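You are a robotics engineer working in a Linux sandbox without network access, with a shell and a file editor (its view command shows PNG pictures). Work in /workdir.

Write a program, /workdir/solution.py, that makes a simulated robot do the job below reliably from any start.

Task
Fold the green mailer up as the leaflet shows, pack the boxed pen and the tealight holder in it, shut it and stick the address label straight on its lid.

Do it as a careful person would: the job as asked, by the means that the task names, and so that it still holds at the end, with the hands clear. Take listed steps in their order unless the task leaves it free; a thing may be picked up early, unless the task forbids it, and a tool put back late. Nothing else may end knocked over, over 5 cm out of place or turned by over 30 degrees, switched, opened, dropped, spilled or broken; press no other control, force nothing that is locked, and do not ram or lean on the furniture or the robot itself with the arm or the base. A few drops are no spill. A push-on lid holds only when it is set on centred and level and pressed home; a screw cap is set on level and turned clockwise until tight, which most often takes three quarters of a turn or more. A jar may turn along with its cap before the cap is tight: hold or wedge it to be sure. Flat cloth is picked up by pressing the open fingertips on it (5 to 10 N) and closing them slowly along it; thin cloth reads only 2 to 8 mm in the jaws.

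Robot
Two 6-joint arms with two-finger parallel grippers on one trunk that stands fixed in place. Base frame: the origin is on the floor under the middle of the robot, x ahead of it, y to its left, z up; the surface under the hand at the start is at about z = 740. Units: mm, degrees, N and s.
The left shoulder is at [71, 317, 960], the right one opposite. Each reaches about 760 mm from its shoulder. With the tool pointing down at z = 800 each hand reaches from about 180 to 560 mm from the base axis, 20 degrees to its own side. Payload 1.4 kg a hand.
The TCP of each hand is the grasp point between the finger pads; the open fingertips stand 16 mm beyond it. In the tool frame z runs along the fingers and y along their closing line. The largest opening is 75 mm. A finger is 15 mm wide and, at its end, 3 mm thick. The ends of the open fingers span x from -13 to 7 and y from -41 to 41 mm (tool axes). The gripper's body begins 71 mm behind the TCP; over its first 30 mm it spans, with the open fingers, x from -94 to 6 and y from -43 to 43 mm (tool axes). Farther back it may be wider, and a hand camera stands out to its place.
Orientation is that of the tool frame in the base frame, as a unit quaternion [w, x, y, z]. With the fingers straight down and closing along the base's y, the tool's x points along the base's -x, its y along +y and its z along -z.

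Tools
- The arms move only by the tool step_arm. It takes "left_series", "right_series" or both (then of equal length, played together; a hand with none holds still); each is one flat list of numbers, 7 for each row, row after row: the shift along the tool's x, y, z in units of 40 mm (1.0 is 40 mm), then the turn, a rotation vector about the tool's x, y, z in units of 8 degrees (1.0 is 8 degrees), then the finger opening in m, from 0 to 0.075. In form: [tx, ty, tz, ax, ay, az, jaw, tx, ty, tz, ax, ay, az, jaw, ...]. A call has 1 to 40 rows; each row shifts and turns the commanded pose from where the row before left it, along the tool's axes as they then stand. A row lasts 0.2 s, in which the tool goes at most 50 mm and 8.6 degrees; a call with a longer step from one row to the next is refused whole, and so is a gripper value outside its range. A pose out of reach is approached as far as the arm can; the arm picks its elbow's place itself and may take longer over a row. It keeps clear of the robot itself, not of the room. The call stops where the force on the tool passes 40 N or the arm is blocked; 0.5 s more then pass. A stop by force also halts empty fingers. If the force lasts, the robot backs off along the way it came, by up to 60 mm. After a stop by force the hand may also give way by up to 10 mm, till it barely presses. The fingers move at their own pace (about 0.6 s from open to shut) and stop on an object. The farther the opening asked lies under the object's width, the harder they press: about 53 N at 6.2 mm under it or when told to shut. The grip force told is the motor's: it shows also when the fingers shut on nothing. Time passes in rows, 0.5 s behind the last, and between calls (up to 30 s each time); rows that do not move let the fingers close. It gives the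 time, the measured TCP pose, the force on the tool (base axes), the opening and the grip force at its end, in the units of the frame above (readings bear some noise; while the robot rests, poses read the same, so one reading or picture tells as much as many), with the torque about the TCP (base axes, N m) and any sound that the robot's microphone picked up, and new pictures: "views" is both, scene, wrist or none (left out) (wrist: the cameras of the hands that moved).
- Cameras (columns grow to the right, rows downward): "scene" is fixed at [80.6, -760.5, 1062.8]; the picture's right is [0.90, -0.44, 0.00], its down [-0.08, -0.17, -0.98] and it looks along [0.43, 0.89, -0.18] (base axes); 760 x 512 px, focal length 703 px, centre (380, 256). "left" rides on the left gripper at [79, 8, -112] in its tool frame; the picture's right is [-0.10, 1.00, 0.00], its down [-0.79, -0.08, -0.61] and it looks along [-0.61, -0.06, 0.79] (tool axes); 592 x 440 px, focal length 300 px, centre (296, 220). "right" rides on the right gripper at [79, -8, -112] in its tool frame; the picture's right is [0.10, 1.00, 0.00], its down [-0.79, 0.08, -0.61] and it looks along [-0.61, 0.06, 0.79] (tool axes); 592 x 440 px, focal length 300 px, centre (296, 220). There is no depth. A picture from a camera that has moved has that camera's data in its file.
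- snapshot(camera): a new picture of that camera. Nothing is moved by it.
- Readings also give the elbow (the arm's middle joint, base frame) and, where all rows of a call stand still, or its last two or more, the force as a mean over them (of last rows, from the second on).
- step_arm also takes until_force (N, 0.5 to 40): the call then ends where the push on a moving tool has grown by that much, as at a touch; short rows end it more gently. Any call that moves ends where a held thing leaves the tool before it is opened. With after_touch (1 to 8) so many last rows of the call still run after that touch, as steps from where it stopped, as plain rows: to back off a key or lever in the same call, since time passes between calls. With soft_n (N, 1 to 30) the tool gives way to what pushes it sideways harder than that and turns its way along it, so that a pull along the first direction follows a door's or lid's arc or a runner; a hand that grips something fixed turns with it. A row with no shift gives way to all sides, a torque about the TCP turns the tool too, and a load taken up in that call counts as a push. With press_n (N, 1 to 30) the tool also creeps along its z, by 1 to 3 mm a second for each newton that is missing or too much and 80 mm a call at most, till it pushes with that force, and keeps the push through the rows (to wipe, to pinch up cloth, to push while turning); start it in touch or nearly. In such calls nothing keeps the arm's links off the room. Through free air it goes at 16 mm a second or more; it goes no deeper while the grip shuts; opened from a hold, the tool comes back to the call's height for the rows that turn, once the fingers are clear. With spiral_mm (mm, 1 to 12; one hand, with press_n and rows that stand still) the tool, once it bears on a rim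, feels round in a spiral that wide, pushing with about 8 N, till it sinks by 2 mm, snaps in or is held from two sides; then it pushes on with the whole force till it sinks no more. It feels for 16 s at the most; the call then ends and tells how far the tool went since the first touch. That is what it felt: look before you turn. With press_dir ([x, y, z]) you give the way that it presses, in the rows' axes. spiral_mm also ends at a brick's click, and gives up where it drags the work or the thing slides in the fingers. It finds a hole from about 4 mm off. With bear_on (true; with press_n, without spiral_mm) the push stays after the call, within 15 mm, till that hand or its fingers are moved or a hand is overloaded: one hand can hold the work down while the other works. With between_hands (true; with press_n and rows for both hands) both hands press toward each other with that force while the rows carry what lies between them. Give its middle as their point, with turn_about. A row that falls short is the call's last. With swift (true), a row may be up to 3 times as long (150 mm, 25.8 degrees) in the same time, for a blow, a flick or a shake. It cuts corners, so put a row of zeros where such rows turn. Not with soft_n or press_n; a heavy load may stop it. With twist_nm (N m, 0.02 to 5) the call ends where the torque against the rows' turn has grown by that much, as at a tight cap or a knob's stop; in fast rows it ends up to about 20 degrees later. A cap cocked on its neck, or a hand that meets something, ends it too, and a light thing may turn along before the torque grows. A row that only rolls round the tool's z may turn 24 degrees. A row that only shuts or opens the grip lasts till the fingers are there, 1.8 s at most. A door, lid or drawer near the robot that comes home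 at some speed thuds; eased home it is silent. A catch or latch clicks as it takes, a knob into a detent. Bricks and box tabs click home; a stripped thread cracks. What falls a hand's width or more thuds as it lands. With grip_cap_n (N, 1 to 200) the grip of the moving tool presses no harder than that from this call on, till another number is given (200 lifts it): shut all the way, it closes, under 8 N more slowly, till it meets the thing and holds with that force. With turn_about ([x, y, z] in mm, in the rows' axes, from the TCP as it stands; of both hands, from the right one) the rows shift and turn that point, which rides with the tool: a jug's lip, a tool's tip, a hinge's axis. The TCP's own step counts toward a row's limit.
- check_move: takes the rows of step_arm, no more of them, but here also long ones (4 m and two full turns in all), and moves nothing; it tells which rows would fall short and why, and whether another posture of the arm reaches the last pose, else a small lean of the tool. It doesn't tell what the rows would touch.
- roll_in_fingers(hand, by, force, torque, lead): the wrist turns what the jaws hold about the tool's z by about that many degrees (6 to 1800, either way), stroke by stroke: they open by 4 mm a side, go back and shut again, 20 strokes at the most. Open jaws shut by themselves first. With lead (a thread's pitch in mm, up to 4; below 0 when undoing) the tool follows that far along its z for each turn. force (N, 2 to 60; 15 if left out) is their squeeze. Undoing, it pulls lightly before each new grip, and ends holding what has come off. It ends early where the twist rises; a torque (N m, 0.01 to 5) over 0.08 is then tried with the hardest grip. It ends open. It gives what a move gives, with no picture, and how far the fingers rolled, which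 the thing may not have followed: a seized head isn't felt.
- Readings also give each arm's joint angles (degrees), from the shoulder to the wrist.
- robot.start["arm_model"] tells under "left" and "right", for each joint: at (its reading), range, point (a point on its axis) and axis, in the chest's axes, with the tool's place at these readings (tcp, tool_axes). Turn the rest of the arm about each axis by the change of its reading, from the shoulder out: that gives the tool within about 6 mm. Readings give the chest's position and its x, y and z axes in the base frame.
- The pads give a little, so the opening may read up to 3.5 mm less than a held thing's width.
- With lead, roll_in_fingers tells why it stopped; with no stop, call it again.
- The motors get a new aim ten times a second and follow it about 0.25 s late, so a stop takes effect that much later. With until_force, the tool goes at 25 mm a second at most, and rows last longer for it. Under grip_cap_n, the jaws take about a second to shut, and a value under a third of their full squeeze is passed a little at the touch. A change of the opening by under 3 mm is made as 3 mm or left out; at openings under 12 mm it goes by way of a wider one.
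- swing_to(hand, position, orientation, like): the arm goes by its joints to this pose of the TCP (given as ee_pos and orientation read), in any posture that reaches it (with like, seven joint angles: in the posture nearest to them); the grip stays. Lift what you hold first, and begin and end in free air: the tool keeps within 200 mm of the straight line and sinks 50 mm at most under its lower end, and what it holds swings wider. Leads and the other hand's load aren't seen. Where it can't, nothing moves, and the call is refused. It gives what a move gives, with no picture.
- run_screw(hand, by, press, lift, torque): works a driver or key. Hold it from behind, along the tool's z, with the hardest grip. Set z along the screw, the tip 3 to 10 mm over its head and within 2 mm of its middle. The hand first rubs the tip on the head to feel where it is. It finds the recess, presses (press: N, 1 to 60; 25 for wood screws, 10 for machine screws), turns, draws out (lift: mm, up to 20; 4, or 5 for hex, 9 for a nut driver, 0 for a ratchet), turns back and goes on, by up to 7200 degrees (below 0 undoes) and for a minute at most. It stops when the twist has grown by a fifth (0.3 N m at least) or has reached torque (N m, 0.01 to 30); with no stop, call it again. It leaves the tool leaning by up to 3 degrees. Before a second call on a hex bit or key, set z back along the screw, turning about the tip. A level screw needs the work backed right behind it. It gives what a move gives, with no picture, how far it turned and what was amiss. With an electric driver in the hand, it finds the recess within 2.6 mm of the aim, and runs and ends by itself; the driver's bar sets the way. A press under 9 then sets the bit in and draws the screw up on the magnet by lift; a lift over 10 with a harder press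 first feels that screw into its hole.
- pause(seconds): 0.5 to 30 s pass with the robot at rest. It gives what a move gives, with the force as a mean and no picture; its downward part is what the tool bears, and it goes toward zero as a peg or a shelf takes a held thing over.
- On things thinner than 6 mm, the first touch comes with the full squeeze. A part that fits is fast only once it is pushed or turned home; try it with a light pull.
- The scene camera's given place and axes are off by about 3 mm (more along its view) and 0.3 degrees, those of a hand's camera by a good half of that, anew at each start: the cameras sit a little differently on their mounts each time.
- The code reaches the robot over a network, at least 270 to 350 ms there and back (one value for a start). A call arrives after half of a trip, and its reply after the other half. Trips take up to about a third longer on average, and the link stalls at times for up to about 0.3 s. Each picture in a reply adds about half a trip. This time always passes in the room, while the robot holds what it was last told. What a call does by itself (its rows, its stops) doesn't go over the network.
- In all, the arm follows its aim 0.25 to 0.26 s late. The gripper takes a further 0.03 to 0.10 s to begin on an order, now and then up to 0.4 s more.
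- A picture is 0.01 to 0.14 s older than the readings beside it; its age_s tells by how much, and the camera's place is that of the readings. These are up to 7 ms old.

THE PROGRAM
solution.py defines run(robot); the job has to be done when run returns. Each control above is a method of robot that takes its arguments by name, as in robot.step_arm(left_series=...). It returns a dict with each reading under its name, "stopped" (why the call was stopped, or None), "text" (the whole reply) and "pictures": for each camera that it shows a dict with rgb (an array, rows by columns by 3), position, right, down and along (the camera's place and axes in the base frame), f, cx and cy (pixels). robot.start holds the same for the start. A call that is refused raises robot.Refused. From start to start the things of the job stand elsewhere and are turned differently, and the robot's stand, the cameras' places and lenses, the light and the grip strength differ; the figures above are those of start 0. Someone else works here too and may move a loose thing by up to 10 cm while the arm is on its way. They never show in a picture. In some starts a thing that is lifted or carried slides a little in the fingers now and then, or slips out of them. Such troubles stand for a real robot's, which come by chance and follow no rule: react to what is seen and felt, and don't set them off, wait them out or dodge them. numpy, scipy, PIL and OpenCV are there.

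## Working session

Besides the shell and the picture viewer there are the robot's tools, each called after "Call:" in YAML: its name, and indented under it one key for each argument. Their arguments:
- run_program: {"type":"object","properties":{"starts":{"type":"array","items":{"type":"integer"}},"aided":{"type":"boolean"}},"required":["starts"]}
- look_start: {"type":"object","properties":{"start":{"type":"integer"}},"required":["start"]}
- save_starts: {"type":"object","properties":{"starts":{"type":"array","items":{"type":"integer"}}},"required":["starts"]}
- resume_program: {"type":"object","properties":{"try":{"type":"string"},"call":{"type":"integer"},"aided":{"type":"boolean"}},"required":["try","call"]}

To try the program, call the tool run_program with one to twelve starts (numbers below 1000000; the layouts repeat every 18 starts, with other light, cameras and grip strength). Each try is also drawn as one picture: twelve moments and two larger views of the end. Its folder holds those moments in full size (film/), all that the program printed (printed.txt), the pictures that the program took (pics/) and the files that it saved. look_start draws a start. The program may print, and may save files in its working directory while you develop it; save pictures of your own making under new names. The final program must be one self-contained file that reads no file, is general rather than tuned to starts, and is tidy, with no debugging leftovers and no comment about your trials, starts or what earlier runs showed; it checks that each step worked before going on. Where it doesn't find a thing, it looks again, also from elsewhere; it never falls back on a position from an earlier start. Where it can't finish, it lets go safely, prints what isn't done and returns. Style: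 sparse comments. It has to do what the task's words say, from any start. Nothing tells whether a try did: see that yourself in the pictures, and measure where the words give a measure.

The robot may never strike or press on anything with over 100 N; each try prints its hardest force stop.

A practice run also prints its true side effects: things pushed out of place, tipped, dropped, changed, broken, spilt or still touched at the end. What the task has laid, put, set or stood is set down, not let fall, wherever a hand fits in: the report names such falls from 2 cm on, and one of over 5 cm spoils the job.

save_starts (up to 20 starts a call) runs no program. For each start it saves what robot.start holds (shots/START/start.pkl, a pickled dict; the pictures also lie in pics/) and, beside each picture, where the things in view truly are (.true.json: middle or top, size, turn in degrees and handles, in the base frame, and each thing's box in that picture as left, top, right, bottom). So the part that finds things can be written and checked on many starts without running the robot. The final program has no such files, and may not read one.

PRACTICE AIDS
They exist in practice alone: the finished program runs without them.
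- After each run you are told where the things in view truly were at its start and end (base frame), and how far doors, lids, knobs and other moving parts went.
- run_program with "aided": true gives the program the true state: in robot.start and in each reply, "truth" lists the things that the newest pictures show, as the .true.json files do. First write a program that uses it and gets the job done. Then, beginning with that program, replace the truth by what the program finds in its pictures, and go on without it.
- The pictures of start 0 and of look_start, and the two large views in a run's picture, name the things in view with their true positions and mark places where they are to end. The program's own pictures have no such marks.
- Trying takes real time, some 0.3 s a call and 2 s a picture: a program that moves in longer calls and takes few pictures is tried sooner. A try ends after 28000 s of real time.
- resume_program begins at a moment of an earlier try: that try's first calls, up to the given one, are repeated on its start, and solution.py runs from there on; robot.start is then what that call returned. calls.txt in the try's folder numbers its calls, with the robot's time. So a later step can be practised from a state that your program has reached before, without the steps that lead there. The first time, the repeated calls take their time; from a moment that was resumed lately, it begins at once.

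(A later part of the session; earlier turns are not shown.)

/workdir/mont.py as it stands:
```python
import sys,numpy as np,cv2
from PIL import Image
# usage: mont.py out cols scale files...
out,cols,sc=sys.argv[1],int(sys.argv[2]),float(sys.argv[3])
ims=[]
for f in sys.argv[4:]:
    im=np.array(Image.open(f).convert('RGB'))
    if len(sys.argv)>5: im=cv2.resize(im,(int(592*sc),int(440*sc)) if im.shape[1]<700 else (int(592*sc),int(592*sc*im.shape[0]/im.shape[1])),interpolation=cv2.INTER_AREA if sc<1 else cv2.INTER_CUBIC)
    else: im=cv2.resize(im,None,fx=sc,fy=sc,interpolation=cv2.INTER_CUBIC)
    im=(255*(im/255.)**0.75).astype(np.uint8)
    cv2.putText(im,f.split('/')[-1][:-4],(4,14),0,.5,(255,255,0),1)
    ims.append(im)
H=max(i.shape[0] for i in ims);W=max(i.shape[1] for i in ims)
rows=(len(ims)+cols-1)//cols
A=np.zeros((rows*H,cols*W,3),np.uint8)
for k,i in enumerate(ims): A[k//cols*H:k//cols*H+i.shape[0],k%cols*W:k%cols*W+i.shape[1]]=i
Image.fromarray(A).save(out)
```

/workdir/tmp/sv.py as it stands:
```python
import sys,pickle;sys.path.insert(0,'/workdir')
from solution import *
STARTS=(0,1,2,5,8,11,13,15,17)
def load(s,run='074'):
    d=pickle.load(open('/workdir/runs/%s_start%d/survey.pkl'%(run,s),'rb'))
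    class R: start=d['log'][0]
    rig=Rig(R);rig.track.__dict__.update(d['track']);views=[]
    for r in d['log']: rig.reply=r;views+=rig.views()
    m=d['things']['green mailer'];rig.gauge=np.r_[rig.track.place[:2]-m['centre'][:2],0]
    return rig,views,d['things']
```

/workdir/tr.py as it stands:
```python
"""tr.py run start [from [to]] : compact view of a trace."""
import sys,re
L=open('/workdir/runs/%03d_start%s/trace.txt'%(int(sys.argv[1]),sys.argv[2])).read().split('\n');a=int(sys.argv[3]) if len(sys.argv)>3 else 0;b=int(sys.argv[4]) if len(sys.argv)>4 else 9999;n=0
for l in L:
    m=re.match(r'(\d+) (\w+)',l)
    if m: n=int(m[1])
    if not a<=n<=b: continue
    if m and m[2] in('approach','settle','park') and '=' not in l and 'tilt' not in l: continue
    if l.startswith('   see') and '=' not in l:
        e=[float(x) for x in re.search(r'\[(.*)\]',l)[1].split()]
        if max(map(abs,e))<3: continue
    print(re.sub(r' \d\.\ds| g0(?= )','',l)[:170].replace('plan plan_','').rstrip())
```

Call:
run_program:
  starts: [1,2,3,4,5,6,7,9]
  aided: true

```text
start 1: the program ran to its end; ended at 603 s after 198 calls; force stops 0; side effects: none; picture: runs/084_start1/film.png
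truly, at the start (base frame, mm): green mailer middle [294.0, -56.0, 741.0], turned -93.0 degrees; boxed pen middle [269.0, 392.0, 758.0], turned 54.0 degrees; green mailer inside top [298.0, -57.0, 743.0], turned -93.0 degrees; tealight holder middle [353.0, 352.0, 759.0], turned 52.0 degrees; address label middle [275.0, -364.0, 815.0], turned -118.0 degrees; green mailer left inner wall middle [303.0, 151.0, 741.0], turned to 0.0 degrees (shut 90.0, open 0.0); green mailer left wall top middle [301.0, 114.0, 741.0], turned to 0.0 degrees (shut 90.0, open 0.0); green mailer left outer wall middle [300.0, 76.0, 741.0], turned to -0.0 degrees (shut 90.0, open 0.0); green mailer front wall middle [201.0, -52.0, 741.0], turned to 0.0 degrees (shut 90.0, open 0.0); green mailer left back ear middle [391.0, 61.0, 741.0], turned to 0.0 degrees (shut 90.0, open 0.0); green mailer right outer wall middle [288.0, -189.0, 741.0], turned to -0.0 degrees (shut 90.0, open 0.0); green mailer right front ear middle [196.0, -173.0, 741.0], turned to -0.0 degrees (shut 90.0, open 0.0); green mailer back wall middle [387.0, -61.0, 741.0], turned to -0.0 degrees (shut 90.0, open 0.0); green mailer right wall top middle [286.0, -227.0, 741.0], turned to 0.0 degrees (shut 90.0, open 0.0); green mailer left front ear middle [207.0, 69.0, 741.0], turned to -0.0 degrees (shut 90.0, open 0.0); green mailer right back ear middle [380.0, -182.0, 741.0], turned to 0.0 degrees (shut 90.0, open 0.0)
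truly, at the end (base frame, mm): green mailer middle [380.0, 81.0, 741.0], turned -82.0 degrees; boxed pen middle [414.0, 84.0, 752.0], turned -85.0 degrees; green mailer inside top [384.0, 81.0, 743.0], turned -82.0 degrees; tealight holder middle [361.0, 82.0, 753.0], turned -15.0 degrees; address label middle [276.0, -370.0, 815.0], turned -122.0 degrees; green mailer lid middle [440.0, 89.0, 868.0], turned to -0.0 degrees (shut 90.0, open 0.0); green mailer front wall middle [321.0, 73.0, 776.0], turned to 89.4 degrees (shut 90.0, open 0.0); green mailer left wall top middle [367.0, 175.0, 811.0], turned to 83.9 degrees (shut 90.0, open 0.0); green mailer right wall top middle [392.0, -13.0, 811.0], turned to 79.7 degrees (shut 90.0, open 0.0); green mailer tuck flap middle [441.0, 89.0, 956.0], turned to 0.1 degrees (shut 90.0, open 0.0); green mailer back wall middle [438.0, 89.0, 776.0], turned to 89.3 degrees (shut 90.0, open 0.0); green mailer left inner wall middle [368.0, 172.0, 777.0], turned to 95.5 degrees (shut 90.0, open 0.0); green mailer right inner wall middle [392.0, -10.0, 778.0], turned to 99.6 degrees (shut 90.0, open 0.0); green mailer left front ear middle [334.0, 171.0, 775.0], turned to 89.5 degrees (shut 90.0, open 0.0); green mailer right front ear middle [359.0, -18.0, 775.0], turned to 89.5 degrees (shut 90.0, open 0.0); green mailer left outer wall middle [367.0, 179.0, 776.0], turned to 89.6 degrees (shut 90.0, open 0.0)
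truly, parts that move: green mailer left inner wall turns from 90 (shut) to 0 (open) degrees: 0 at the start, -0.1 to 101.8 on the way, 95.5 at the end; green mailer left wall top turns from 90 (shut) to 0 (open) degrees: 0 at the start, -0.2 to 99.6 on the way, 83.9 at the end; green mailer left outer wall turns from 90 (shut) to 0 (open) degrees: -0 at the start, -0 to 90.4 on the way, 89.6 at the end; green mailer front wall turns from 90 (shut) to 0 (open) degrees: 0 at the start, -0.2 to 149.1 on the way, 89.4 at the end; green mailer left back ear turns from 90 (shut) to 0 (open) degrees: 0 at the start, -36.1 to 172 on the way, 89.5 at the end; green mailer right outer wall turns from 90 (shut) to 0 (open) degrees: -0 at the start, -2.9 to 90.4 on the way, 89.7 at the end; green mailer right front ear turns from 90 (shut) to 0 (open) degrees: -0 at the start, -27.1 to 168 on the way, 89.5 at the end; green mailer back wall turns from 90 (shut) to 0 (open) degrees: -0 at the start, -0 to 144.2 on the way, 89.3 at the end
ERROR in pack the tealight holder @198 Failed('the tealight holder is not in the box') <lambda>:2068 pack:1826
calls 25 49 91 125 161 186

start 2: the program ran to its end; ended at 177 s after 50 calls; force stops 1, the hardest at 40 N; side effects: none; picture: runs/084_start2/film.png
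truly, at the start (base frame, mm): green mailer middle [485.0, 122.0, 741.0], turned -62.0 degrees; boxed pen middle [605.0, 439.0, 758.0], turned -80.0 degrees; green mailer inside top [489.0, 123.0, 743.0], turned -62.0 degrees; tealight holder middle [518.0, 407.0, 759.0], turned -82.0 degrees; address label middle [456.0, -284.0, 815.0], turned -97.0 degrees; green mailer front wall middle [403.0, 77.0, 741.0], turned to 0.0 degrees (shut 90.0, open 0.0); green mailer right front ear middle [462.0, -29.0, 741.0], turned to -0.0 degrees (shut 90.0, open 0.0); green mailer left front ear middle [347.0, 185.0, 741.0], turned to -0.0 degrees (shut 90.0, open 0.0); green mailer right outer wall middle [548.0, 4.0, 741.0], turned to -0.0 degrees (shut 90.0, open 0.0); green mailer right wall top middle [566.0, -29.0, 741.0], turned to 0.0 degrees (shut 90.0, open 0.0); green mailer left inner wall middle [387.0, 305.0, 741.0], turned to 0.0 degrees (shut 90.0, open 0.0); label feeder middle [496.0, -289.0, 777.0], turned -97.0 degrees; green mailer right inner wall middle [584.0, -62.0, 741.0], turned to 0.0 degrees (shut 90.0, open 0.0); green mailer left outer wall middle [422.0, 239.0, 741.0], turned to -0.0 degrees (shut 90.0, open 0.0); green mailer left wall top middle [404.0, 272.0, 741.0], turned to 0.0 degrees (shut 90.0, open 0.0); green mailer back wall middle [568.0, 166.0, 741.0], turned to -0.0 degrees (shut 90.0, open 0.0)
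truly, at the end (base frame, mm): green mailer middle [436.0, 11.0, 742.0], turned -64.0 degrees; boxed pen middle [605.0, 439.0, 758.0], turned -80.0 degrees; green mailer inside top [439.0, 13.0, 743.0], turned -64.0 degrees; address label middle [456.0, -284.0, 815.0], turned -97.0 degrees; green mailer left outer wall middle [376.0, 130.0, 742.0], turned to 0.0 degrees (shut 90.0, open 0.0); green mailer left wall top middle [360.0, 164.0, 742.0], turned to 0.6 degrees (shut 90.0, open 0.0); green mailer right front ear middle [407.0, -139.0, 742.0], turned to 0.1 degrees (shut 90.0, open 0.0); green mailer right wall top middle [512.0, -142.0, 742.0], turned to 0.3 degrees (shut 90.0, open 0.0); green mailer left inner wall middle [343.0, 197.0, 742.0], turned to 0.1 degrees (shut 90.0, open 0.0); green mailer right outer wall middle [495.0, -108.0, 742.0], turned to 0.0 degrees (shut 90.0, open 0.0); green mailer right inner wall middle [529.0, -175.0, 742.0], turned to 0.2 degrees (shut 90.0, open 0.0); green mailer left front ear middle [299.0, 78.0, 742.0], turned to 0.3 degrees (shut 90.0, open 0.0); green mailer left back ear middle [464.0, 160.0, 742.0], turned to 0.3 degrees (shut 90.0, open 0.0); label feeder middle [495.0, -289.0, 777.0], turned -97.0 degrees; green mailer front wall middle [352.0, -31.0, 742.0], turned to 0.3 degrees (shut 90.0, open 0.0); green mailer right back ear middle [572.0, -57.0, 742.0], turned to 0.2 degrees (shut 90.0, open 0.0)
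truly, parts that move: green mailer front wall turns from 90 (shut) to 0 (open) degrees: 0 at the start, -0.3 to 0.3 on the way, 0.3 at the end; green mailer right front ear turns from 90 (shut) to 0 (open) degrees: -0 at the start, -0 to 0.1 on the way, 0.1 at the end; green mailer left front ear turns from 90 (shut) to 0 (open) degrees: -0 at the start, -0 to 0.3 on the way, 0.3 at the end; green mailer right outer wall turns from 90 (shut) to 0 (open) degrees: -0 at the start, -0 to -0 on the way, 0 at the end; green mailer right wall top turns from 90 (shut) to 0 (open) degrees: 0 at the start, 0 to 0.5 on the way, 0.3 at the end; green mailer left inner wall turns from 90 (shut) to 0 (open) degrees: 0 at the start, 0 to 0.1 on the way, 0.1 at the end; green mailer right inner wall turns from 90 (shut) to 0 (open) degrees: 0 at the start, 0 to 0.2 on the way, 0.2 at the end; green mailer left outer wall turns from 90 (shut) to 0 (open) degrees: -0 at the start, -0 to -0 on the way, 0 at the end
ERROR in raise the back wall @50 Failed('stopped in row 8 (right hand): the force on the tool passed its limit at 40 N (the readings are from after the stop); the commanded pose is now the measured one') raise_back:1467 drag:1313 play:969
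calls 26

start 3: the program ran to its end; ended at 620 s after 200 calls; force stops 0; side effects: ml box lid is still touched; ml box left dust is still touched; picture: runs/084_start3/film.png
truly, at the start (base frame, mm): green mailer middle [384.0, -3.0, 741.0], turned -75.0 degrees; boxed pen middle [456.0, 402.0, 758.0], turned -58.0 degrees; green mailer inside top [387.0, -2.0, 743.0], turned -75.0 degrees; tealight holder middle [388.0, 339.0, 759.0], turned -60.0 degrees; address label middle [360.0, -433.0, 815.0], turned -111.0 degrees; green mailer right front ear middle [326.0, -144.0, 741.0], turned to -0.0 degrees (shut 90.0, open 0.0); green mailer front wall middle [294.0, -27.0, 741.0], turned to 0.0 degrees (shut 90.0, open 0.0); green mailer right outer wall middle [418.0, -131.0, 741.0], turned to -0.0 degrees (shut 90.0, open 0.0); green mailer left inner wall middle [330.0, 198.0, 741.0], turned to 0.0 degrees (shut 90.0, open 0.0); green mailer left wall top middle [339.0, 162.0, 741.0], turned to 0.0 degrees (shut 90.0, open 0.0); green mailer right wall top middle [428.0, -168.0, 741.0], turned to 0.0 degrees (shut 90.0, open 0.0); green mailer left outer wall middle [349.0, 126.0, 741.0], turned to -0.0 degrees (shut 90.0, open 0.0); green mailer right inner wall middle [437.0, -204.0, 741.0], turned to 0.0 degrees (shut 90.0, open 0.0); green mailer left back ear middle [441.0, 138.0, 741.0], turned to 0.0 degrees (shut 90.0, open 0.0); green mailer left front ear middle [263.0, 91.0, 741.0], turned to -0.0 degrees (shut 90.0, open 0.0); green mailer right back ear middle [504.0, -96.0, 741.0], turned to 0.0 degrees (shut 90.0, open 0.0)
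truly, at the end (base frame, mm): green mailer middle [376.0, 84.0, 742.0], turned -82.0 degrees; boxed pen middle [409.0, 87.0, 753.0], turned -85.0 degrees; green mailer inside top [380.0, 85.0, 743.0], turned -82.0 degrees; tealight holder middle [358.0, 83.0, 753.0], turned -113.0 degrees; address label middle [360.0, -433.0, 815.0], turned -111.0 degrees; green mailer left lid wing middle [420.0, 204.0, 868.0], turned to 3.1 degrees (shut 90.0, open 0.0); green mailer right lid wing middle [453.0, -19.0, 868.0], turned to -1.2 degrees (shut 90.0, open 0.0); green mailer lid middle [437.0, 93.0, 868.0], turned to -1.6 degrees (shut 90.0, open 0.0); green mailer tuck flap middle [439.0, 93.0, 956.0], turned to -0.0 degrees (shut 90.0, open 0.0); green mailer left wall top middle [363.0, 178.0, 811.0], turned to 79.1 degrees (shut 90.0, open 0.0); green mailer right wall top middle [389.0, -10.0, 811.0], turned to 84.7 degrees (shut 90.0, open 0.0); green mailer back wall middle [435.0, 92.0, 776.0], turned to 89.8 degrees (shut 90.0, open 0.0); green mailer left inner wall middle [364.0, 175.0, 778.0], turned to 100.2 degrees (shut 90.0, open 0.0); green mailer right inner wall middle [389.0, -6.0, 777.0], turned to 94.6 degrees (shut 90.0, open 0.0); green mailer left outer wall middle [363.0, 182.0, 776.0], turned to 89.7 degrees (shut 90.0, open 0.0); green mailer right outer wall middle [390.0, -13.0, 776.0], turned to 89.6 degrees (shut 90.0, open 0.0)
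truly, parts that move: green mailer right front ear turns from 90 (shut) to 0 (open) degrees: -0 at the start, -31.1 to 172 on the way, 89.5 at the end; green mailer front wall turns from 90 (shut) to 0 (open) degrees: 0 at the start, 0 to 150.3 on the way, 89.4 at the end; green mailer right outer wall turns from 90 (shut) to 0 (open) degrees: -0 at the start, -0 to 90.4 on the way, 89.6 at the end; green mailer left inner wall turns from 90 (shut) to 0 (open) degrees: 0 at the start, 0 to 110.2 on the way, 100.2 at the end; green mailer left wall top turns from 90 (shut) to 0 (open) degrees: 0 at the start, -0.2 to 99.4 on the way, 79.1 at the end; green mailer right wall top turns from 90 (shut) to 0 (open) degrees: 0 at the start, 0 to 99.5 on the way, 84.7 at the end; green mailer left outer wall turns from 90 (shut) to 0 (open) degrees: -0 at the start, -1.5 to 90.4 on the way, 89.7 at the end; green mailer right inner wall turns from 90 (shut) to 0 (open) degrees: 0 at the start, 0 to 100 on the way, 94.6 at the end
ERROR in shut the lid @200 Failed('the left hand has not got the folded wing') close_lid:1898 hem:1884 check_hold:1126
calls 27 55 82 115 151 175 191

start 4: the program ran to its end; ended at 600 s after 198 calls; force stops 0; side effects: ml box lid is still touched; picture: runs/084_start4/film.png
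truly, at the start (base frame, mm): green mailer middle [321.0, 66.0, 741.0], turned -67.0 degrees; boxed pen middle [326.0, 496.0, 758.0], turned -36.0 degrees; green mailer inside top [325.0, 67.0, 743.0], turned -67.0 degrees; tealight holder middle [287.0, 413.0, 759.0], turned -38.0 degrees; address label middle [301.0, -356.0, 815.0], turned -84.0 degrees; green mailer front wall middle [235.0, 30.0, 741.0], turned to 0.0 degrees (shut 90.0, open 0.0); green mailer right front ear middle [283.0, -82.0, 741.0], turned to -0.0 degrees (shut 90.0, open 0.0); green mailer left back ear middle [360.0, 213.0, 741.0], turned to 0.0 degrees (shut 90.0, open 0.0); green mailer left lid wing middle [449.0, 241.0, 741.0], turned to 0.0 degrees (shut 90.0, open 0.0); green mailer right outer wall middle [373.0, -57.0, 741.0], turned to -0.0 degrees (shut 90.0, open 0.0); green mailer left inner wall middle [241.0, 258.0, 741.0], turned to 0.0 degrees (shut 90.0, open 0.0); green mailer left wall top middle [255.0, 223.0, 741.0], turned to 0.0 degrees (shut 90.0, open 0.0); green mailer right wall top middle [387.0, -92.0, 741.0], turned to 0.0 degrees (shut 90.0, open 0.0); green mailer left outer wall middle [270.0, 188.0, 741.0], turned to -0.0 degrees (shut 90.0, open 0.0); green mailer left front ear middle [190.0, 142.0, 741.0], turned to -0.0 degrees (shut 90.0, open 0.0); green mailer back wall middle [408.0, 102.0, 741.0], turned to -0.0 degrees (shut 90.0, open 0.0)
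truly, at the end (base frame, mm): green mailer middle [397.0, 80.0, 742.0], turned -85.0 degrees; boxed pen middle [432.0, 87.0, 753.0], turned -85.0 degrees; green mailer inside top [401.0, 80.0, 743.0], turned -85.0 degrees; tealight holder middle [374.0, 81.0, 753.0], turned -139.0 degrees; address label middle [301.0, -356.0, 815.0], turned -84.0 degrees; green mailer left lid wing middle [455.0, 198.0, 868.0], turned to -18.1 degrees (shut 90.0, open 0.0); green mailer right lid wing middle [468.0, -26.0, 869.0], turned to 0.0 degrees (shut 90.0, open 0.0); green mailer lid middle [457.0, 86.0, 868.0], turned to -0.4 degrees (shut 90.0, open 0.0); green mailer tuck flap middle [458.0, 87.0, 957.0], turned to -0.0 degrees (shut 90.0, open 0.0); green mailer left wall top middle [389.0, 175.0, 811.0], turned to 80.0 degrees (shut 90.0, open 0.0); green mailer right wall top middle [406.0, -14.0, 812.0], turned to 82.0 degrees (shut 90.0, open 0.0); green mailer left back ear middle [421.0, 178.0, 775.0], turned to 89.5 degrees (shut 90.0, open 0.0); green mailer left inner wall middle [389.0, 171.0, 778.0], turned to 99.3 degrees (shut 90.0, open 0.0); green mailer left outer wall middle [388.0, 178.0, 776.0], turned to 89.7 degrees (shut 90.0, open 0.0); green mailer back wall middle [456.0, 86.0, 777.0], turned to 89.6 degrees (shut 90.0, open 0.0); green mailer right inner wall middle [406.0, -11.0, 778.0], turned to 97.4 degrees (shut 90.0, open 0.0)
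truly, parts that move: green mailer front wall turns from 90 (shut) to 0 (open) degrees: 0 at the start, -0.2 to 148.9 on the way, 89.3 at the end; green mailer right front ear turns from 90 (shut) to 0 (open) degrees: -0 at the start, -27.1 to 171.4 on the way, 89.5 at the end; green mailer left back ear turns from 90 (shut) to 0 (open) degrees: 0 at the start, -36.6 to 172 on the way, 89.5 at the end; green mailer left lid wing turns from 90 (shut) to 0 (open) degrees: 0 at the start, -39.7 to 0 on the way, -18.1 at the end; green mailer right outer wall turns from 90 (shut) to 0 (open) degrees: -0 at the start, -1.6 to 90.5 on the way, 89.6 at the end; green mailer left inner wall turns from 90 (shut) to 0 (open) degrees: 0 at the start, -0.1 to 107.9 on the way, 99.3 at the end; green mailer left wall top turns from 90 (shut) to 0 (open) degrees: 0 at the start, 0 to 99.1 on the way, 80 at the end; green mailer right wall top turns from 90 (shut) to 0 (open) degrees: 0 at the start, -0.5 to 99.3 on the way, 82 at the end
ERROR in shut the lid @198 Failed('the left hand has not got the folded wing') close_lid:1898 hem:1884 check_hold:1126
calls 25 45 83 116 148 173 189

start 5: the program ran to its end; ended at 598 s after 208 calls; force stops 0; side effects: none; picture: runs/084_start5/film.png
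truly, at the start (base frame, mm): green mailer middle [394.0, 44.0, 741.0], turned -21.0 degrees; boxed pen middle [404.0, 397.0, 758.0], turned -145.0 degrees; green mailer inside top [396.0, 47.0, 743.0], turned -21.0 degrees; tealight holder middle [339.0, 462.0, 759.0], turned -147.0 degrees; address label middle [385.0, -324.0, 815.0], turned -63.0 degrees; green mailer left back ear middle [315.0, 174.0, 741.0], turned to 0.0 degrees (shut 90.0, open 0.0); green mailer left lid wing middle [356.0, 258.0, 741.0], turned to 0.0 degrees (shut 90.0, open 0.0); green mailer left front ear middle [248.0, 2.0, 741.0], turned to -0.0 degrees (shut 90.0, open 0.0); green mailer front wall middle [360.0, -43.0, 741.0], turned to 0.0 degrees (shut 90.0, open 0.0); green mailer back wall middle [428.0, 131.0, 741.0], turned to -0.0 degrees (shut 90.0, open 0.0); green mailer left outer wall middle [270.0, 92.0, 741.0], turned to -0.0 degrees (shut 90.0, open 0.0); green mailer lid middle [461.0, 216.0, 741.0], turned to -0.0 degrees (shut 90.0, open 0.0); green mailer left wall top middle [235.0, 106.0, 741.0], turned to -0.0 degrees (shut 90.0, open 0.0); green mailer left inner wall middle [200.0, 119.0, 741.0], turned to 0.0 degrees (shut 90.0, open 0.0); green mailer tuck flap middle [493.0, 299.0, 741.0], turned to -0.0 degrees (shut 90.0, open 0.0); green mailer right front ear middle [474.0, -86.0, 741.0], turned to -0.0 degrees (shut 90.0, open 0.0)
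truly, at the end (base frame, mm): green mailer middle [382.0, 82.0, 741.0], turned -82.0 degrees; boxed pen middle [415.0, 81.0, 752.0], turned 95.0 degrees; green mailer inside top [386.0, 83.0, 743.0], turned -82.0 degrees; tealight holder middle [364.0, 81.0, 753.0], turned 99.0 degrees; address label middle [386.0, -342.0, 815.0], turned -77.0 degrees; green mailer lid middle [439.0, 90.0, 868.0], turned to 1.8 degrees (shut 90.0, open 0.0); green mailer front wall middle [323.0, 74.0, 776.0], turned to 89.4 degrees (shut 90.0, open 0.0); green mailer right wall top middle [395.0, -12.0, 811.0], turned to 80.7 degrees (shut 90.0, open 0.0); green mailer left wall top middle [369.0, 176.0, 811.0], turned to 79.0 degrees (shut 90.0, open 0.0); green mailer tuck flap middle [437.0, 90.0, 956.0], turned to -0.1 degrees (shut 90.0, open 0.0); green mailer back wall middle [440.0, 90.0, 776.0], turned to 89.6 degrees (shut 90.0, open 0.0); green mailer right inner wall middle [394.0, -8.0, 778.0], turned to 98.6 degrees (shut 90.0, open 0.0); green mailer left inner wall middle [369.0, 173.0, 778.0], turned to 100.3 degrees (shut 90.0, open 0.0); green mailer right front ear middle [362.0, -17.0, 775.0], turned to 89.5 degrees (shut 90.0, open 0.0); green mailer left front ear middle [336.0, 172.0, 775.0], turned to 89.5 degrees (shut 90.0, open 0.0); green mailer right outer wall middle [395.0, -16.0, 776.0], turned to 89.7 degrees (shut 90.0, open 0.0)
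truly, parts that move: green mailer left back ear turns from 90 (shut) to 0 (open) degrees: 0 at the start, -36.6 to 172 on the way, 89.5 at the end; green mailer left lid wing turns from 90 (shut) to 0 (open) degrees: 0 at the start, -63.9 to 0.3 on the way, -30.6 at the end; green mailer left front ear turns from 90 (shut) to 0 (open) degrees: -0 at the start, -31.8 to 172 on the way, 89.5 at the end; green mailer front wall turns from 90 (shut) to 0 (open) degrees: 0 at the start, -0.3 to 150.2 on the way, 89.4 at the end; green mailer back wall turns from 90 (shut) to 0 (open) degrees: -0 at the start, -0.1 to 144.8 on the way, 89.6 at the end; green mailer left outer wall turns from 90 (shut) to 0 (open) degrees: -0 at the start, -0 to 90.4 on the way, 89.7 at the end; green mailer lid turns from 90 (shut) to 0 (open) degrees: -0 at the start, -0.2 to 15.7 on the way, 1.8 at the end; green mailer left wall top turns from 90 (shut) to 0 (open) degrees: -0 at the start, -0.2 to 99.4 on the way, 79 at the end
ERROR in pack the tealight holder @208 Failed('the tealight holder is not in the box') <lambda>:2068 pack:1826
calls 24 61 102 136 168 194

start 6: the program ran to its end; ended at 207 s after 58 calls; force stops 0; side effects: ml box left back ear is still touched; ml box left dust is still touched; picture: runs/084_start6/film.png
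truly, at the start (base frame, mm): green mailer middle [393.0, -124.0, 741.0], turned -71.0 degrees; boxed pen middle [396.0, 350.0, 758.0], turned 18.0 degrees; green mailer inside top [397.0, -123.0, 743.0], turned -71.0 degrees; tealight holder middle [439.0, 269.0, 759.0], turned 16.0 degrees; address label middle [424.0, -467.0, 815.0], turned -68.0 degrees; green mailer left inner wall middle [327.0, 73.0, 741.0], turned to 0.0 degrees (shut 90.0, open 0.0); green mailer left wall top middle [339.0, 38.0, 741.0], turned to 0.0 degrees (shut 90.0, open 0.0); green mailer left outer wall middle [351.0, 2.0, 741.0], turned to -0.0 degrees (shut 90.0, open 0.0); green mailer front wall middle [305.0, -154.0, 741.0], turned to 0.0 degrees (shut 90.0, open 0.0); green mailer left back ear middle [442.0, 20.0, 741.0], turned to 0.0 degrees (shut 90.0, open 0.0); green mailer left front ear middle [267.0, -38.0, 741.0], turned to -0.0 degrees (shut 90.0, open 0.0); green mailer right front ear middle [345.0, -268.0, 741.0], turned to -0.0 degrees (shut 90.0, open 0.0); order board middle [409.0, 302.0, 744.0], turned 16.0 degrees; green mailer right outer wall middle [436.0, -250.0, 741.0], turned to -0.0 degrees (shut 90.0, open 0.0); green mailer left lid wing middle [533.0, 42.0, 741.0], turned to 0.0 degrees (shut 90.0, open 0.0); green mailer back wall middle [482.0, -94.0, 741.0], turned to -0.0 degrees (shut 90.0, open 0.0)
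truly, at the end (base frame, mm): green mailer middle [418.0, -116.0, 759.0], turned -81.0 degrees; boxed pen middle [396.0, 350.0, 758.0], turned 18.0 degrees; green mailer inside top [422.0, -115.0, 761.0], turned -81.0 degrees; tealight holder middle [439.0, 269.0, 759.0], turned 16.0 degrees; address label middle [432.0, -481.0, 815.0], turned -71.0 degrees; green mailer left back ear middle [476.0, 17.0, 776.0], turned to -20.0 degrees (shut 90.0, open 0.0); green mailer left lid wing middle [502.0, 23.0, 866.0], turned to -14.9 degrees (shut 90.0, open 0.0); green mailer left outer wall middle [398.0, 15.0, 746.0], turned to 2.5 degrees (shut 90.0, open 0.0); green mailer left wall top middle [392.0, 52.0, 744.0], turned to 1.7 degrees (shut 90.0, open 0.0); green mailer left inner wall middle [386.0, 89.0, 743.0], turned to 1.6 degrees (shut 90.0, open 0.0); green mailer back wall middle [486.0, -101.0, 794.0], turned to 70.7 degrees (shut 90.0, open 0.0); green mailer lid middle [513.0, -87.0, 880.0], turned to -0.0 degrees (shut 90.0, open 0.0); green mailer left front ear middle [308.0, -11.0, 744.0], turned to 1.4 degrees (shut 90.0, open 0.0); green mailer tuck flap middle [538.0, -74.0, 964.0], turned to -0.0 degrees (shut 90.0, open 0.0); green mailer right front ear middle [346.0, -249.0, 771.0], turned to 1.0 degrees (shut 90.0, open 0.0); green mailer right inner wall middle [450.0, -320.0, 782.0], turned to 0.2 degrees (shut 90.0, open 0.0)
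truly, parts that move: green mailer left inner wall turns from 90 (shut) to 0 (open) degrees: 0 at the start, 0 to 2 on the way, 1.6 at the end; green mailer left wall top turns from 90 (shut) to 0 (open) degrees: 0 at the start, 0 to 2.8 on the way, 1.7 at the end; green mailer left outer wall turns from 90 (shut) to 0 (open) degrees: -0 at the start, -0 to 4.5 on the way, 2.5 at the end; green mailer front wall turns from 90 (shut) to 0 (open) degrees: 0 at the start, 0 to 0.3 on the way, 0.3 at the end; green mailer left back ear turns from 90 (shut) to 0 (open) degrees: 0 at the start, -35.2 to 42.1 on the way, -20 at the end; green mailer left front ear turns from 90 (shut) to 0 (open) degrees: -0 at the start, -0 to 2 on the way, 1.4 at the end; green mailer right front ear turns from 90 (shut) to 0 (open) degrees: -0 at the start, -0 to 1 on the way, 1 at the end; green mailer right outer wall turns from 90 (shut) to 0 (open) degrees: -0 at the start, -0 to 0.2 on the way, 0.2 at the end
ERROR in raise the back wall @58 Failed('the left arm does not reach there') raise_back:1475 let_go:1001 move:992 line:986
calls 27

start 7: the program ran to its end; ended at 697 s after 243 calls; force stops 0; side effects: none; picture: runs/084_start7/film.png
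truly, at the start (base frame, mm): green mailer middle [405.0, -99.0, 741.0], turned -61.0 degrees; boxed pen middle [473.0, 287.0, 758.0], turned 134.0 degrees; green mailer inside top [408.0, -97.0, 743.0], turned -61.0 degrees; tealight holder middle [526.0, 363.0, 759.0], turned 132.0 degrees; address label middle [321.0, -441.0, 815.0], turned -96.0 degrees; green mailer left inner wall middle [304.0, 83.0, 741.0], turned to 0.0 degrees (shut 90.0, open 0.0); green mailer front wall middle [323.0, -145.0, 741.0], turned to 0.0 degrees (shut 90.0, open 0.0); green mailer left wall top middle [322.0, 50.0, 741.0], turned to 0.0 degrees (shut 90.0, open 0.0); green mailer left outer wall middle [340.0, 17.0, 741.0], turned to -0.0 degrees (shut 90.0, open 0.0); green mailer left front ear middle [265.0, -38.0, 741.0], turned to -0.0 degrees (shut 90.0, open 0.0); green mailer left back ear middle [426.0, 52.0, 741.0], turned to 0.0 degrees (shut 90.0, open 0.0); green mailer right front ear middle [383.0, -250.0, 741.0], turned to -0.0 degrees (shut 90.0, open 0.0); green mailer right outer wall middle [470.0, -215.0, 741.0], turned to -0.0 degrees (shut 90.0, open 0.0); green mailer back wall middle [487.0, -54.0, 741.0], turned to -0.0 degrees (shut 90.0, open 0.0); green mailer left lid wing middle [512.0, 90.0, 741.0], turned to 0.0 degrees (shut 90.0, open 0.0); green mailer right wall top middle [488.0, -249.0, 741.0], turned to 0.0 degrees (shut 90.0, open 0.0)
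truly, at the end (base frame, mm): address label middle [321.0, -441.0, 815.0], turned -96.0 degrees; green mailer lid middle [386.0, 74.0, 808.0], turned to 91.5 degrees (shut 90.0, open 0.0); green mailer tuck flap middle [331.0, 63.0, 775.0], turned to 88.1 degrees (shut 90.0, open 0.0); green mailer front wall middle [328.0, 62.0, 776.0], turned to 89.4 degrees (shut 90.0, open 0.0); green mailer right wall top middle [406.0, -19.0, 811.0], turned to 82.4 degrees (shut 90.0, open 0.0); green mailer left wall top middle [366.0, 167.0, 811.0], turned to 80.7 degrees (shut 90.0, open 0.0); green mailer left lid wing middle [371.0, 154.0, 783.0], turned to 103.1 degrees (shut 90.0, open 0.0); green mailer back wall middle [443.0, 86.0, 776.0], turned to 90.8 degrees (shut 90.0, open 0.0); green mailer right inner wall middle [405.0, -15.0, 777.0], turned to 97.0 degrees (shut 90.0, open 0.0); green mailer left inner wall middle [367.0, 164.0, 778.0], turned to 98.6 degrees (shut 90.0, open 0.0); green mailer right outer wall middle [406.0, -22.0, 776.0], turned to 89.6 degrees (shut 90.0, open 0.0); green mailer left outer wall middle [366.0, 171.0, 776.0], turned to 89.7 degrees (shut 90.0, open 0.0); order board middle [510.0, 323.0, 744.0], turned 132.0 degrees
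truly, parts that move: green mailer left inner wall turns from 90 (shut) to 0 (open) degrees: 0 at the start, 0 to 110.8 on the way, 98.6 at the end; green mailer front wall turns from 90 (shut) to 0 (open) degrees: 0 at the start, -0.1 to 148.6 on the way, 89.4 at the end; green mailer left wall top turns from 90 (shut) to 0 (open) degrees: 0 at the start, -0.1 to 99.3 on the way, 80.7 at the end; green mailer left outer wall turns from 90 (shut) to 0 (open) degrees: -0 at the start, -0.4 to 90.5 on the way, 89.7 at the end; green mailer left front ear turns from 90 (shut) to 0 (open) degrees: -0 at the start, -26 to 172 on the way, 89.5 at the end; green mailer left back ear turns from 90 (shut) to 0 (open) degrees: 0 at the start, -36.9 to 164.9 on the way, 89.5 at the end; green mailer right front ear turns from 90 (shut) to 0 (open) degrees: -0 at the start, -26.9 to 172 on the way, 89.5 at the end; green mailer right outer wall turns from 90 (shut) to 0 (open) degrees: -0 at the start, -0 to 90.4 on the way, 89.6 at the end
ERROR in shut the lid @243 Failed('the lid did not stay shut') close_lid:1931
calls 27 57 92 125 158 182 209

start 9: the program ran to its end; ended at 837 s after 278 calls; force stops 0; side effects: ml label is still touched; picture: runs/084_start9/film.png
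truly, at the start (base frame, mm): green mailer middle [417.0, -16.0, 741.0], turned -117.0 degrees; boxed pen middle [621.0, 412.0, 758.0], turned -131.0 degrees; green mailer inside top [421.0, -18.0, 743.0], turned -117.0 degrees; tealight holder middle [541.0, 458.0, 759.0], turned -133.0 degrees; address label middle [436.0, -338.0, 815.0], turned -69.0 degrees; green mailer right outer wall middle [356.0, -134.0, 741.0], turned to -0.0 degrees (shut 90.0, open 0.0); green mailer right front ear middle [280.0, -82.0, 741.0], turned to -0.0 degrees (shut 90.0, open 0.0); green mailer right wall top middle [339.0, -168.0, 741.0], turned to 0.0 degrees (shut 90.0, open 0.0); green mailer left front ear middle [391.0, 134.0, 741.0], turned to -0.0 degrees (shut 90.0, open 0.0); green mailer right inner wall middle [321.0, -201.0, 741.0], turned to 0.0 degrees (shut 90.0, open 0.0); green mailer front wall middle [334.0, 27.0, 741.0], turned to 0.0 degrees (shut 90.0, open 0.0); green mailer right back ear middle [443.0, -166.0, 741.0], turned to 0.0 degrees (shut 90.0, open 0.0); green mailer left wall top middle [496.0, 135.0, 741.0], turned to 0.0 degrees (shut 90.0, open 0.0); green mailer left outer wall middle [478.0, 102.0, 741.0], turned to -0.0 degrees (shut 90.0, open 0.0); green mailer left inner wall middle [513.0, 168.0, 741.0], turned to 0.0 degrees (shut 90.0, open 0.0); green mailer back wall middle [500.0, -59.0, 741.0], turned to -0.0 degrees (shut 90.0, open 0.0)
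truly, at the end (base frame, mm): address label middle [445.0, 61.0, 856.0], turned -47.0 degrees; green mailer lid middle [428.0, 79.0, 808.0], turned to 91.5 degrees (shut 90.0, open 0.0); green mailer front wall middle [386.0, 36.0, 776.0], turned to 89.4 degrees (shut 90.0, open 0.0); green mailer tuck flap middle [389.0, 38.0, 775.0], turned to 88.1 degrees (shut 90.0, open 0.0); green mailer right wall top middle [496.0, 14.0, 811.0], turned to 80.4 degrees (shut 90.0, open 0.0); green mailer left wall top middle [358.0, 144.0, 811.0], turned to 82.5 degrees (shut 90.0, open 0.0); green mailer left lid wing middle [369.0, 135.0, 783.0], turned to 103.1 degrees (shut 90.0, open 0.0); green mailer right inner wall middle [494.0, 16.0, 778.0], turned to 99.0 degrees (shut 90.0, open 0.0); green mailer right front ear middle [474.0, -10.0, 775.0], turned to 89.5 degrees (shut 90.0, open 0.0); green mailer back wall middle [467.0, 121.0, 776.0], turned to 90.8 degrees (shut 90.0, open 0.0); green mailer left inner wall middle [361.0, 141.0, 777.0], turned to 96.9 degrees (shut 90.0, open 0.0); green mailer left front ear middle [335.0, 120.0, 775.0], turned to 89.5 degrees (shut 90.0, open 0.0); green mailer right outer wall middle [499.0, 11.0, 776.0], turned to 89.7 degrees (shut 90.0, open 0.0); green mailer left outer wall middle [355.0, 146.0, 776.0], turned to 89.6 degrees (shut 90.0, open 0.0); mailer leaflet middle [891.0, 88.0, 873.0], turned -82.0 degrees; label feeder middle [474.0, -324.0, 777.0], turned -69.0 degrees
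truly, parts that move: green mailer right outer wall turns from 90 (shut) to 0 (open) degrees: -0 at the start, -0.4 to 90.5 on the way, 89.7 at the end; green mailer right front ear turns from 90 (shut) to 0 (open) degrees: -0 at the start, -24.2 to 169.4 on the way, 89.5 at the end; green mailer right wall top turns from 90 (shut) to 0 (open) degrees: 0 at the start, 0 to 99.1 on the way, 80.4 at the end; green mailer left front ear turns from 90 (shut) to 0 (open) degrees: -0 at the start, -25.2 to 172 on the way, 89.5 at the end; green mailer right inner wall turns from 90 (shut) to 0 (open) degrees: 0 at the start, 0 to 110.8 on the way, 99 at the end; green mailer front wall turns from 90 (shut) to 0 (open) degrees: 0 at the start, -0.1 to 147.6 on the way, 89.4 at the end; green mailer right back ear turns from 90 (shut) to 0 (open) degrees: 0 at the start, -39 to 171 on the way, 90 at the end; green mailer left wall top turns from 90 (shut) to 0 (open) degrees: 0 at the start, 0 to 99.5 on the way, 82.5 at the end
ERROR in stick on the label @278 Failed('the label is not in the hand') stick_label:2040 in_hand:2026
calls 26 66 95 128 164 200 215 249 266
```

```bash
cd /workdir && for s in 1 3 4 5 7 9; do grep -E "click" -A1 runs/084_start$s/trace.txt | grep latch | cut -c1-90; done; echo; echo == 2; python3 tr.py 84 2 26 | cut -c1-150; echo == 6; python3 tr.py 84 6 27 | cut -c1-150
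```

```text
122 latch:1623 R e -6,1,-1 F 2,-4,22 g11 dM 11,-2,3 Rt=79 Ri=100
158 latch:1619 L e -2,-3,-1 F 3,4,-4 g16 dM 5,-2,-2 
112 latch:1623 L e 5,2,4 F -5,-5,23 g10 dM 6,0,-2 Li=100 Lt=80
149 latch:1620 R e -10,13,17 F -1,1,0 g12 dM 2,10,1 tilt 1 front=89
113 latch:1623 R e -2,0,2 F 4,-4,24 g11 dM 3,-3,2 Rfe=90 Lbe=-1 Rt=80 Ri=100 Rbe=90
146 latch:1623 L e 10,1,-1 F 2,-4,25 g9 dM 12,-12,-1 Li=100 Lt=79
133 latch:1623 R e 2,-3,-9 F 3,-3,29 g10 dM 7,-6,1 Rt=80 Ri=100
166 latch:1623 L e 11,9,6 F -1,-7,22 g9 dM 18,-15,1 Lt=79 Li=100
122 latch:1623 L e 4,4,1 F -3,-6,21 g11 dM 3,2,-2 Li=100 Lt=79
157 latch:1624 R e -1,1,-1 F -1,1,1 g17 dM 12,11,0 Rt=82
125 latch:1623 R e -4,5,3 F 2,-4,21 g11 dM 5,2,2 Rt=79 Ri=100
162 latch:1620 L e 5,10,9 F 1,1,-1 g12 dM 1,-1,-2 Lt=79

== 2
27 drag:1309 L e 0,1,0 F -2,-2,0 dM 0,0,-1
28 drag:1309 R e 0,-1,1 F 1,-3,1 dM 1,1,-1
29 drag:1313 L e 0,-1,-1 F -4,-6,8 R e 0,-2,-1 F 1,-6,6 dM 0,0,-1
30 drag:1313 L e -1,4,0 F -4,0,5 R e -1,0,-3 F -2,-1,4 dM -36,-107,-6
31 drag:1313 L e 0,-1,-2 F -3,-2,-2 R e 0,1,1 F 0,-1,-2 dM -36,-107,-6
32 drag:1309 L e -1,-1,-1 F 2,2,-1 dM 0,1,0
33 drag:1309 R e 1,0,0 F -1,-3,0 dM 0,0,0
34 drag:1313 L e -2,-2,0 F -2,-2,7 R e 0,-1,-2 F 0,-2,6 dM -1,0,0
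35 drag:1313 L e -12,12,0 F -7,1,9 R e -7,13,-4 F -5,4,2 dM -6,-1,1
36 drag:1313 L e -1,2,1 F 4,3,-2 R e -2,1,0 F -1,-3,-2 dM -7,-1,1
37 drag:1309 L e -1,-1,1 F 1,2,0 dM -2,1,-1
38 drag:1309 R e 1,1,0 F 0,-2,0 dM -2,1,-1
39 drag:1313 L e -1,-1,0 F -1,-2,6 R e 0,-1,-2 F 1,2,6 dM -2,0,-1
40 drag:1313 L e -12,9,0 F -8,1,8 R e -5,12,-4 F -4,6,3 dM -4,-1,0
41 drag:1313 L e -1,1,0 F 0,0,-2 R e -1,1,0 F -1,1,-1 dM -5,-1,0
42 drag:1309 L e 0,-1,1 F 5,3,-4 dM -2,2,0
43 drag:1309 R e -1,1,0 F 0,3,-1 dM -2,1,-1
44 drag:1313 L e -2,-2,0 F -2,-2,6 R e 0,0,-1 F 0,-4,6 dM -2,0,-1
45 drag:1313 L e -12,9,0 F -3,3,3 R e -5,12,-4 F -5,9,2 dM -4,0,0
46 drag:1313 L e -1,0,0 F 3,4,-3 R e 0,1,0 F 0,3,-3 dM -4,0,0
47 drag:1309 L e 0,0,-1 F 1,0,-1 dM -1,3,0
48 drag:1309 R e -1,0,1 F 0,-7,1 dM -2,2,0
49 drag:1313 L e -1,-1,0 F 0,0,10 R e 0,-1,-2 F 0,-1,6 dM -2,1,0
  ! 50 stopped in row 8 (right hand): the force on the tool passed its limit at 40 N (the readings are from after the stop); the commande FL [0.5, -0.
50 drag:1313 L e 0,0,0 F 1,0,0 R e 0,0,0 F -1,-1,1 dM -4,0,0
ERROR in raise the back wall @50 Failed('stopped in row 8 (right hand): the force on the tool passed its limit at 40 N (the readings are from after th

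== 6
28 drag:1309 L e 1,0,0 F -1,0,1 dM 0,0,0
29 drag:1309 R e 0,-1,-1 F 0,-1,1 dM 1,1,0
30 drag:1313 L e 0,0,1 F 0,-1,11 R e -1,-1,1 F 2,-2,13 dM 1,-1,0
31 drag:1313 L e 7,5,1 F 3,2,4 R e 5,6,2 F 4,2,2 dM -12,9,3
32 drag:1313 L e -1,0,1 F 0,-1,-3 R e 2,0,1 F 1,-1,-2 dM -12,9,3
34 take_ear:1418 R e 0,-4,-3 F 1,-2,13 dM 1,0,0
36 take_ear:1425 L e 2,-3,1 F 2,4,-2 g51 dM 1,0,0
37 take_ear:1426 L e 9,-5,-11 F -5,-2,0 g50 dM 1,0,0 Lbe=7
38 take_ear:1427 L e 0,2,0 F 6,4,-3 g50 dM 1,0,0
40 take_ear:1425 L e 3,-2,2 F -6,-1,1 g51 dM 1,0,0
41 take_ear:1426 L e -5,-2,-11 F -6,-1,0 g50 dM 1,0,0 Lbe=42
42 take_ear:1427 L e 0,-2,1 F 4,3,0 g50 dM 1,0,0 Lbe=16
44 take_ear:1431 L e 1,1,1 F -4,-8,4 g30 dM 1,0,0
48 take_ear:1433 L e 0,-1,1 F -2,-2,1 g30 dM 1,0,0
49 take_ear:1434 L e -1,-2,1 F -4,-4,1 g30 dM 1,0,0 Lbe=40
50 take_ear:1435 L e 0,-1,0 F 1,2,0 g2 dM 1,0,0
51 take_ear:1438 R e 3,1,-2 F 0,4,-4 dM 1,0,0
53 turn_wall:1446 L e -2,-13,-3 F -1,2,1 g2 dM 14,-22,6 Lbe=28 back=56
54 turn_wall:1446 L e -3,-10,-4 F -2,-1,4 g2 dM -18,-16,-9 Lbe=8 back=89
  MOVED 55 address label 8,-14,0
55 turn_wall:1446 L e -3,-10,-5 F -18,3,20 g2 dM -30,-27,-12 Lbe=-35 Lw=-32 back=144
56 raise_back:1471 L e -2,-2,-4 F -2,-1,2 g2 dM -3,-5,-2 tilt 9 Li=2 Lt=2 Lo=4 Lbe=-11 Lfe=2 Lw=-9 back=73
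   see raise_back:1472 err [2.6 5.3 2.5] Lbe=-17/-11 Lw=0/-9 Rbe=-4/0
   wall:1406 left 8.5 514,-106,-70
   wall:1410 left 36.0 347,100,-80
   wall:1406 right 7.7 426,-100,-80
   wall:1410 right 10.0 353,-53,-95
57 carry:1460 L e -3,-1,-2 F -1,-3,0 g2 dM -11,30,-22 tilt 6 Lo=2 Lbe=-19 Lw=-14 back=70
   see carry:1462 err [4.4 8.3 1.4] Lw=0/-14
58 carry:1460 L e -3,-2,-1 F -1,-3,0 g2 dM -17,-4,-8 tilt 7
   see carry:1462 err [ 6.3 15.1  1.1] Rfe=6/1 Ro=5/0 Lw=0/-14
ERROR in raise the back wall @58 Failed('the left arm does not reach there') raise_back:1475 let_go:1001 move:992 line:986
```

```bash
cd /workdir && grep -E "plan|desk|gauge" runs/084_start2/trace.txt runs/084_start6/trace.txt | cut -c1-140; ls runs/084_start2/pics | tail -5; ls runs/084_start2/film; cat tmp/map.py | head -30
```

```text
runs/084_start2/trace.txt:gauge [0.  8.3 0. ]
runs/084_start2/trace.txt:desk /workdir/tmp/desks/4850,1303,-613.pkl edge 318.0 place [485.  130.3 -61.3]
runs/084_start2/trace.txt:   plan plan_wall:1406 left 13.6 420,-40,-68
runs/084_start2/trace.txt:   plan plan_wall:1410 left 5.5 534,33,-38
runs/084_start2/trace.txt:   plan plan_wall:1406 right 20.6 400,100,-108
runs/084_start2/trace.txt:   plan plan_wall:1410 right 3.0 534,66,-148
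runs/084_start6/trace.txt:gauge [4.4 9.7 0. ]
runs/084_start6/trace.txt:desk /workdir/tmp/desks/3974,-1143,-712.pkl edge 234.0 place [ 397.4 -114.3  -71.2]
runs/084_start6/trace.txt:   plan plan_wall:1406 left 1.9 374,-100,-68
runs/084_start6/trace.txt:   plan plan_wall:1410 left 2.4 446,-140,-52
runs/084_start6/trace.txt:   plan plan_wall:1406 right 5.8 360,0,-132
runs/084_start6/trace.txt:   plan plan_wall:1410 right 3.0 527,27,-132
runs/084_start6/trace.txt:   plan plan_wall:1406 left 8.5 514,-106,-70
runs/084_start6/trace.txt:   plan plan_wall:1410 left 36.0 347,100,-80
runs/084_start6/trace.txt:   plan plan_wall:1406 right 7.7 426,-100,-80
runs/084_start6/trace.txt:   plan plan_wall:1410 right 10.0 353,-53,-95
061_scene.png
062_right.json
062_right.png
062_scene.json
062_scene.png
00_0s.png
01_20s.png
02_38s.png
03_61s.png
04_85s.png
05_105s.png
06_119s.png
07_133s.png
08_147s.png
09_159s.png
10_168s.png
11_177s.png
exec(open('/workdir/tmp/sv.py').read())
import time
tiles=[]
for s in STARTS:
    rig,views,th=load(s);t=time.time();D=Desk(views,rig.track.M);pl=stock(views,D)
    o=[]
    for k,v in pl.items():
        q=th[k.name.replace('tray','order board')];e=v-vec(*q['centre'][:2],q['yaw'])-rig.gauge;e[2]=wrap(e[2]) if k is LABEL else (e[2]+90)%180-90;o.append('%s %s'%(k.name[:4],e.round()))
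    print(s,'%.1fs'%(time.time()-t),D.edge,*o)
    H=(D.field<=1)[:,:,:].sum(-1)*6.
    im=cv2.applyColorMap(np.uint8(np.sqrt(H/300)*255),cv2.COLORMAP_JET);im[H==0]=230;im=np.ascontiguousarray(cv2.resize(im[::-1,::-1],None,fx=2,fy=2,interpolation=cv2.INTER_NEAREST))
    px=lambda p:(int((747-p[1])/3),int((897-p[0])/3))
    for p in PANELS: cv2.polylines(im,[np.int32([px(c) for c in apply(rig.track.M,p.corners)])],True,(0,120,0),1)
    cv2.line(im,px((D.edge,700)),px((D.edge,-700)),(255,0,255),1);cv2.putText(im,str(s),(5,20),0,.7,(255,255,255),2);tiles.append(im)
    pickle.dump((D.__dict__,rig.track.__dict__,th,{k.name:v for k,v in pl.items()}),open('/workdir/tmp/desk%d.pkl'%s,'wb'))
cv2.imwrite('/tmp/m.png',np.vstack([np.hstack(tiles[i:i+3]) for i in range(0,9,3)]))
```

```bash
cd /workdir && cat src/34_desk.py
```

```text
# ---------------------------------------------------------------- the room on the desk

CELL = 6.0
CORNER, CELLS = vec(120, -750, DESK), (130, 250, 50)
PLINTH = pose((41, 0, 826)), vec(131, 520, 46)


def tint(rgb):
    r, g, b = np.moveaxis(np.log(rgb + 6), -1, 0)
    return np.stack([r - g, g - b, g], -1)


def wood_tints(views, M):
    """For each camera, the colour of the desk round the flat blank."""
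    ring = RIM[:, :3] + 12 * RIM[:, 3:6]
    ring = apply(M, ring[card_distance(shaped(), np.c_[ring, np.zeros(len(ring))]) > 8])
    found = {}
    for view in views:
        px = view.pixel(ring)
        found.setdefault(view.name, []).append(tint(sample(view.rgb, px))[sample(view.clear, px) > 0.99])
    return {name: np.median(np.vstack(rows), 0) for name, rows in found.items()}


def block_distance(block, P):
    T, half = block
    return np.linalg.norm(np.maximum(np.abs(apply(inv(T), P)) - half, 0), axis=-1)


class Desk:
    """Whatever is not seen as bare wood stands in the way, as high as no picture sees wood past it."""

    def __init__(self, views, M):
        self.wood = wood_tints(views, M)
        floor = self.cells()[..., 0, :].reshape(-1, 3)
        masks = [self.bare(view, M) for view in views]
        wood = sum(sample(mask[0], view.pixel(floor)) > 0.9 for view, mask in zip(views, masks)).reshape(CELLS[:2]) > 0
        along = wood[:, 40:-40].mean(1)
        self.edge = CORNER[0] + CELL * np.argmax(along > 0.4 * along[:50].max())
        taken, self.solid = floor[:, 0] > max(self.edge + 15, 190), np.zeros(CELLS, bool)
        for level in range(CELLS[2]):
            for view, mask in zip(views, masks):
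                P = floor[taken] + UP * CELL * level
                ray = view.T[:3, 3] - P
                flat = ray[:, 2] < (0.2 if level else 0.45) * np.linalg.norm(ray, axis=1)
                taken[taken] = flat | (sample(mask[1], view.pixel(P)) < 0.9)
            if not level:
                taken = ndimage.binary_opening(taken.reshape(CELLS[:2]), np.ones((3, 3))).ravel()
            self.solid[..., level] = taken.reshape(CELLS[:2])
        self.tall = self.solid[..., -1].copy()
        # What is tall in the middle is the leaflet, which leans back.
        for level in range(CELLS[2]):
            behind = np.pad(self.tall, ((int(0.45 * level), 0), (0, 0)))[:CELLS[0]]
            self.solid[:, 50:-50, level] &= (behind | ~self.tall)[:, 50:-50]
        self.furnish([])

    @staticmethod
    def cells():
        return (CORNER + CELL * grid(*[np.arange(count) for count in CELLS])).reshape(CELLS + (3,))

    def bare(self, view, M):
        off = tint(view.rgb) - self.wood[view.name]
        wood = (np.abs(off[..., 0]) < 0.09) & (np.abs(off[..., 1]) < 0.16) & (np.abs(off[..., 2] + 0.1) < 0.7)
        card = np.zeros(wood.shape, np.uint8)
        for panel in PANELS:
            px = view.pixel(apply(M, panel.corners))
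            if px.min() > -1e4:
                cv2.fillConvexPoly(card, np.int32(px), 1)
        card = cv2.dilate(card, np.ones((9, 9))) & (view.green > -0.03)
        return [cv2.morphologyEx(mask * view.clear, cv2.MORPH_OPEN, np.ones((5, 5))) for mask in (wood, wood | (card > 0))]

    def furnish(self, blocks):
        """Puts blocks of known size in the place of the low heaps that stand there."""
        cells = self.cells()
        for block in blocks:
            near = block_distance(block, cells[..., 0, :] + UP * (block[0][2, 3] - DESK)) < 60
            self.solid[near & ~self.tall] = False
        gaps = [block_distance(block, cells) for block in blocks + [PLINTH]]
        self.field = np.float32(np.min(gaps + [ndimage.distance_transform_edt(~self.solid, CELL) - CELL], 0))

    def distance(self, balls):
        cell = np.rint((balls[..., :3] - CORNER) / CELL).astype(int)
        inside = np.clip(cell, 0, np.subtract(CELLS, 1))
        above = CELL * np.maximum(cell[..., 2] - inside[..., 2], 0)
        return self.field[inside[..., 0], inside[..., 1], inside[..., 2]] + above - balls[..., 3]
```

```bash
cd /workdir && rm -f /tmp/m.png && python3 mont.py /tmp/m.png 2 0.7 runs/084_start2/pics/062_scene.png runs/084_start2/pics/062_right.png runs/084_start6/film/0[79]_*.png
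```

```text
(no output)
```

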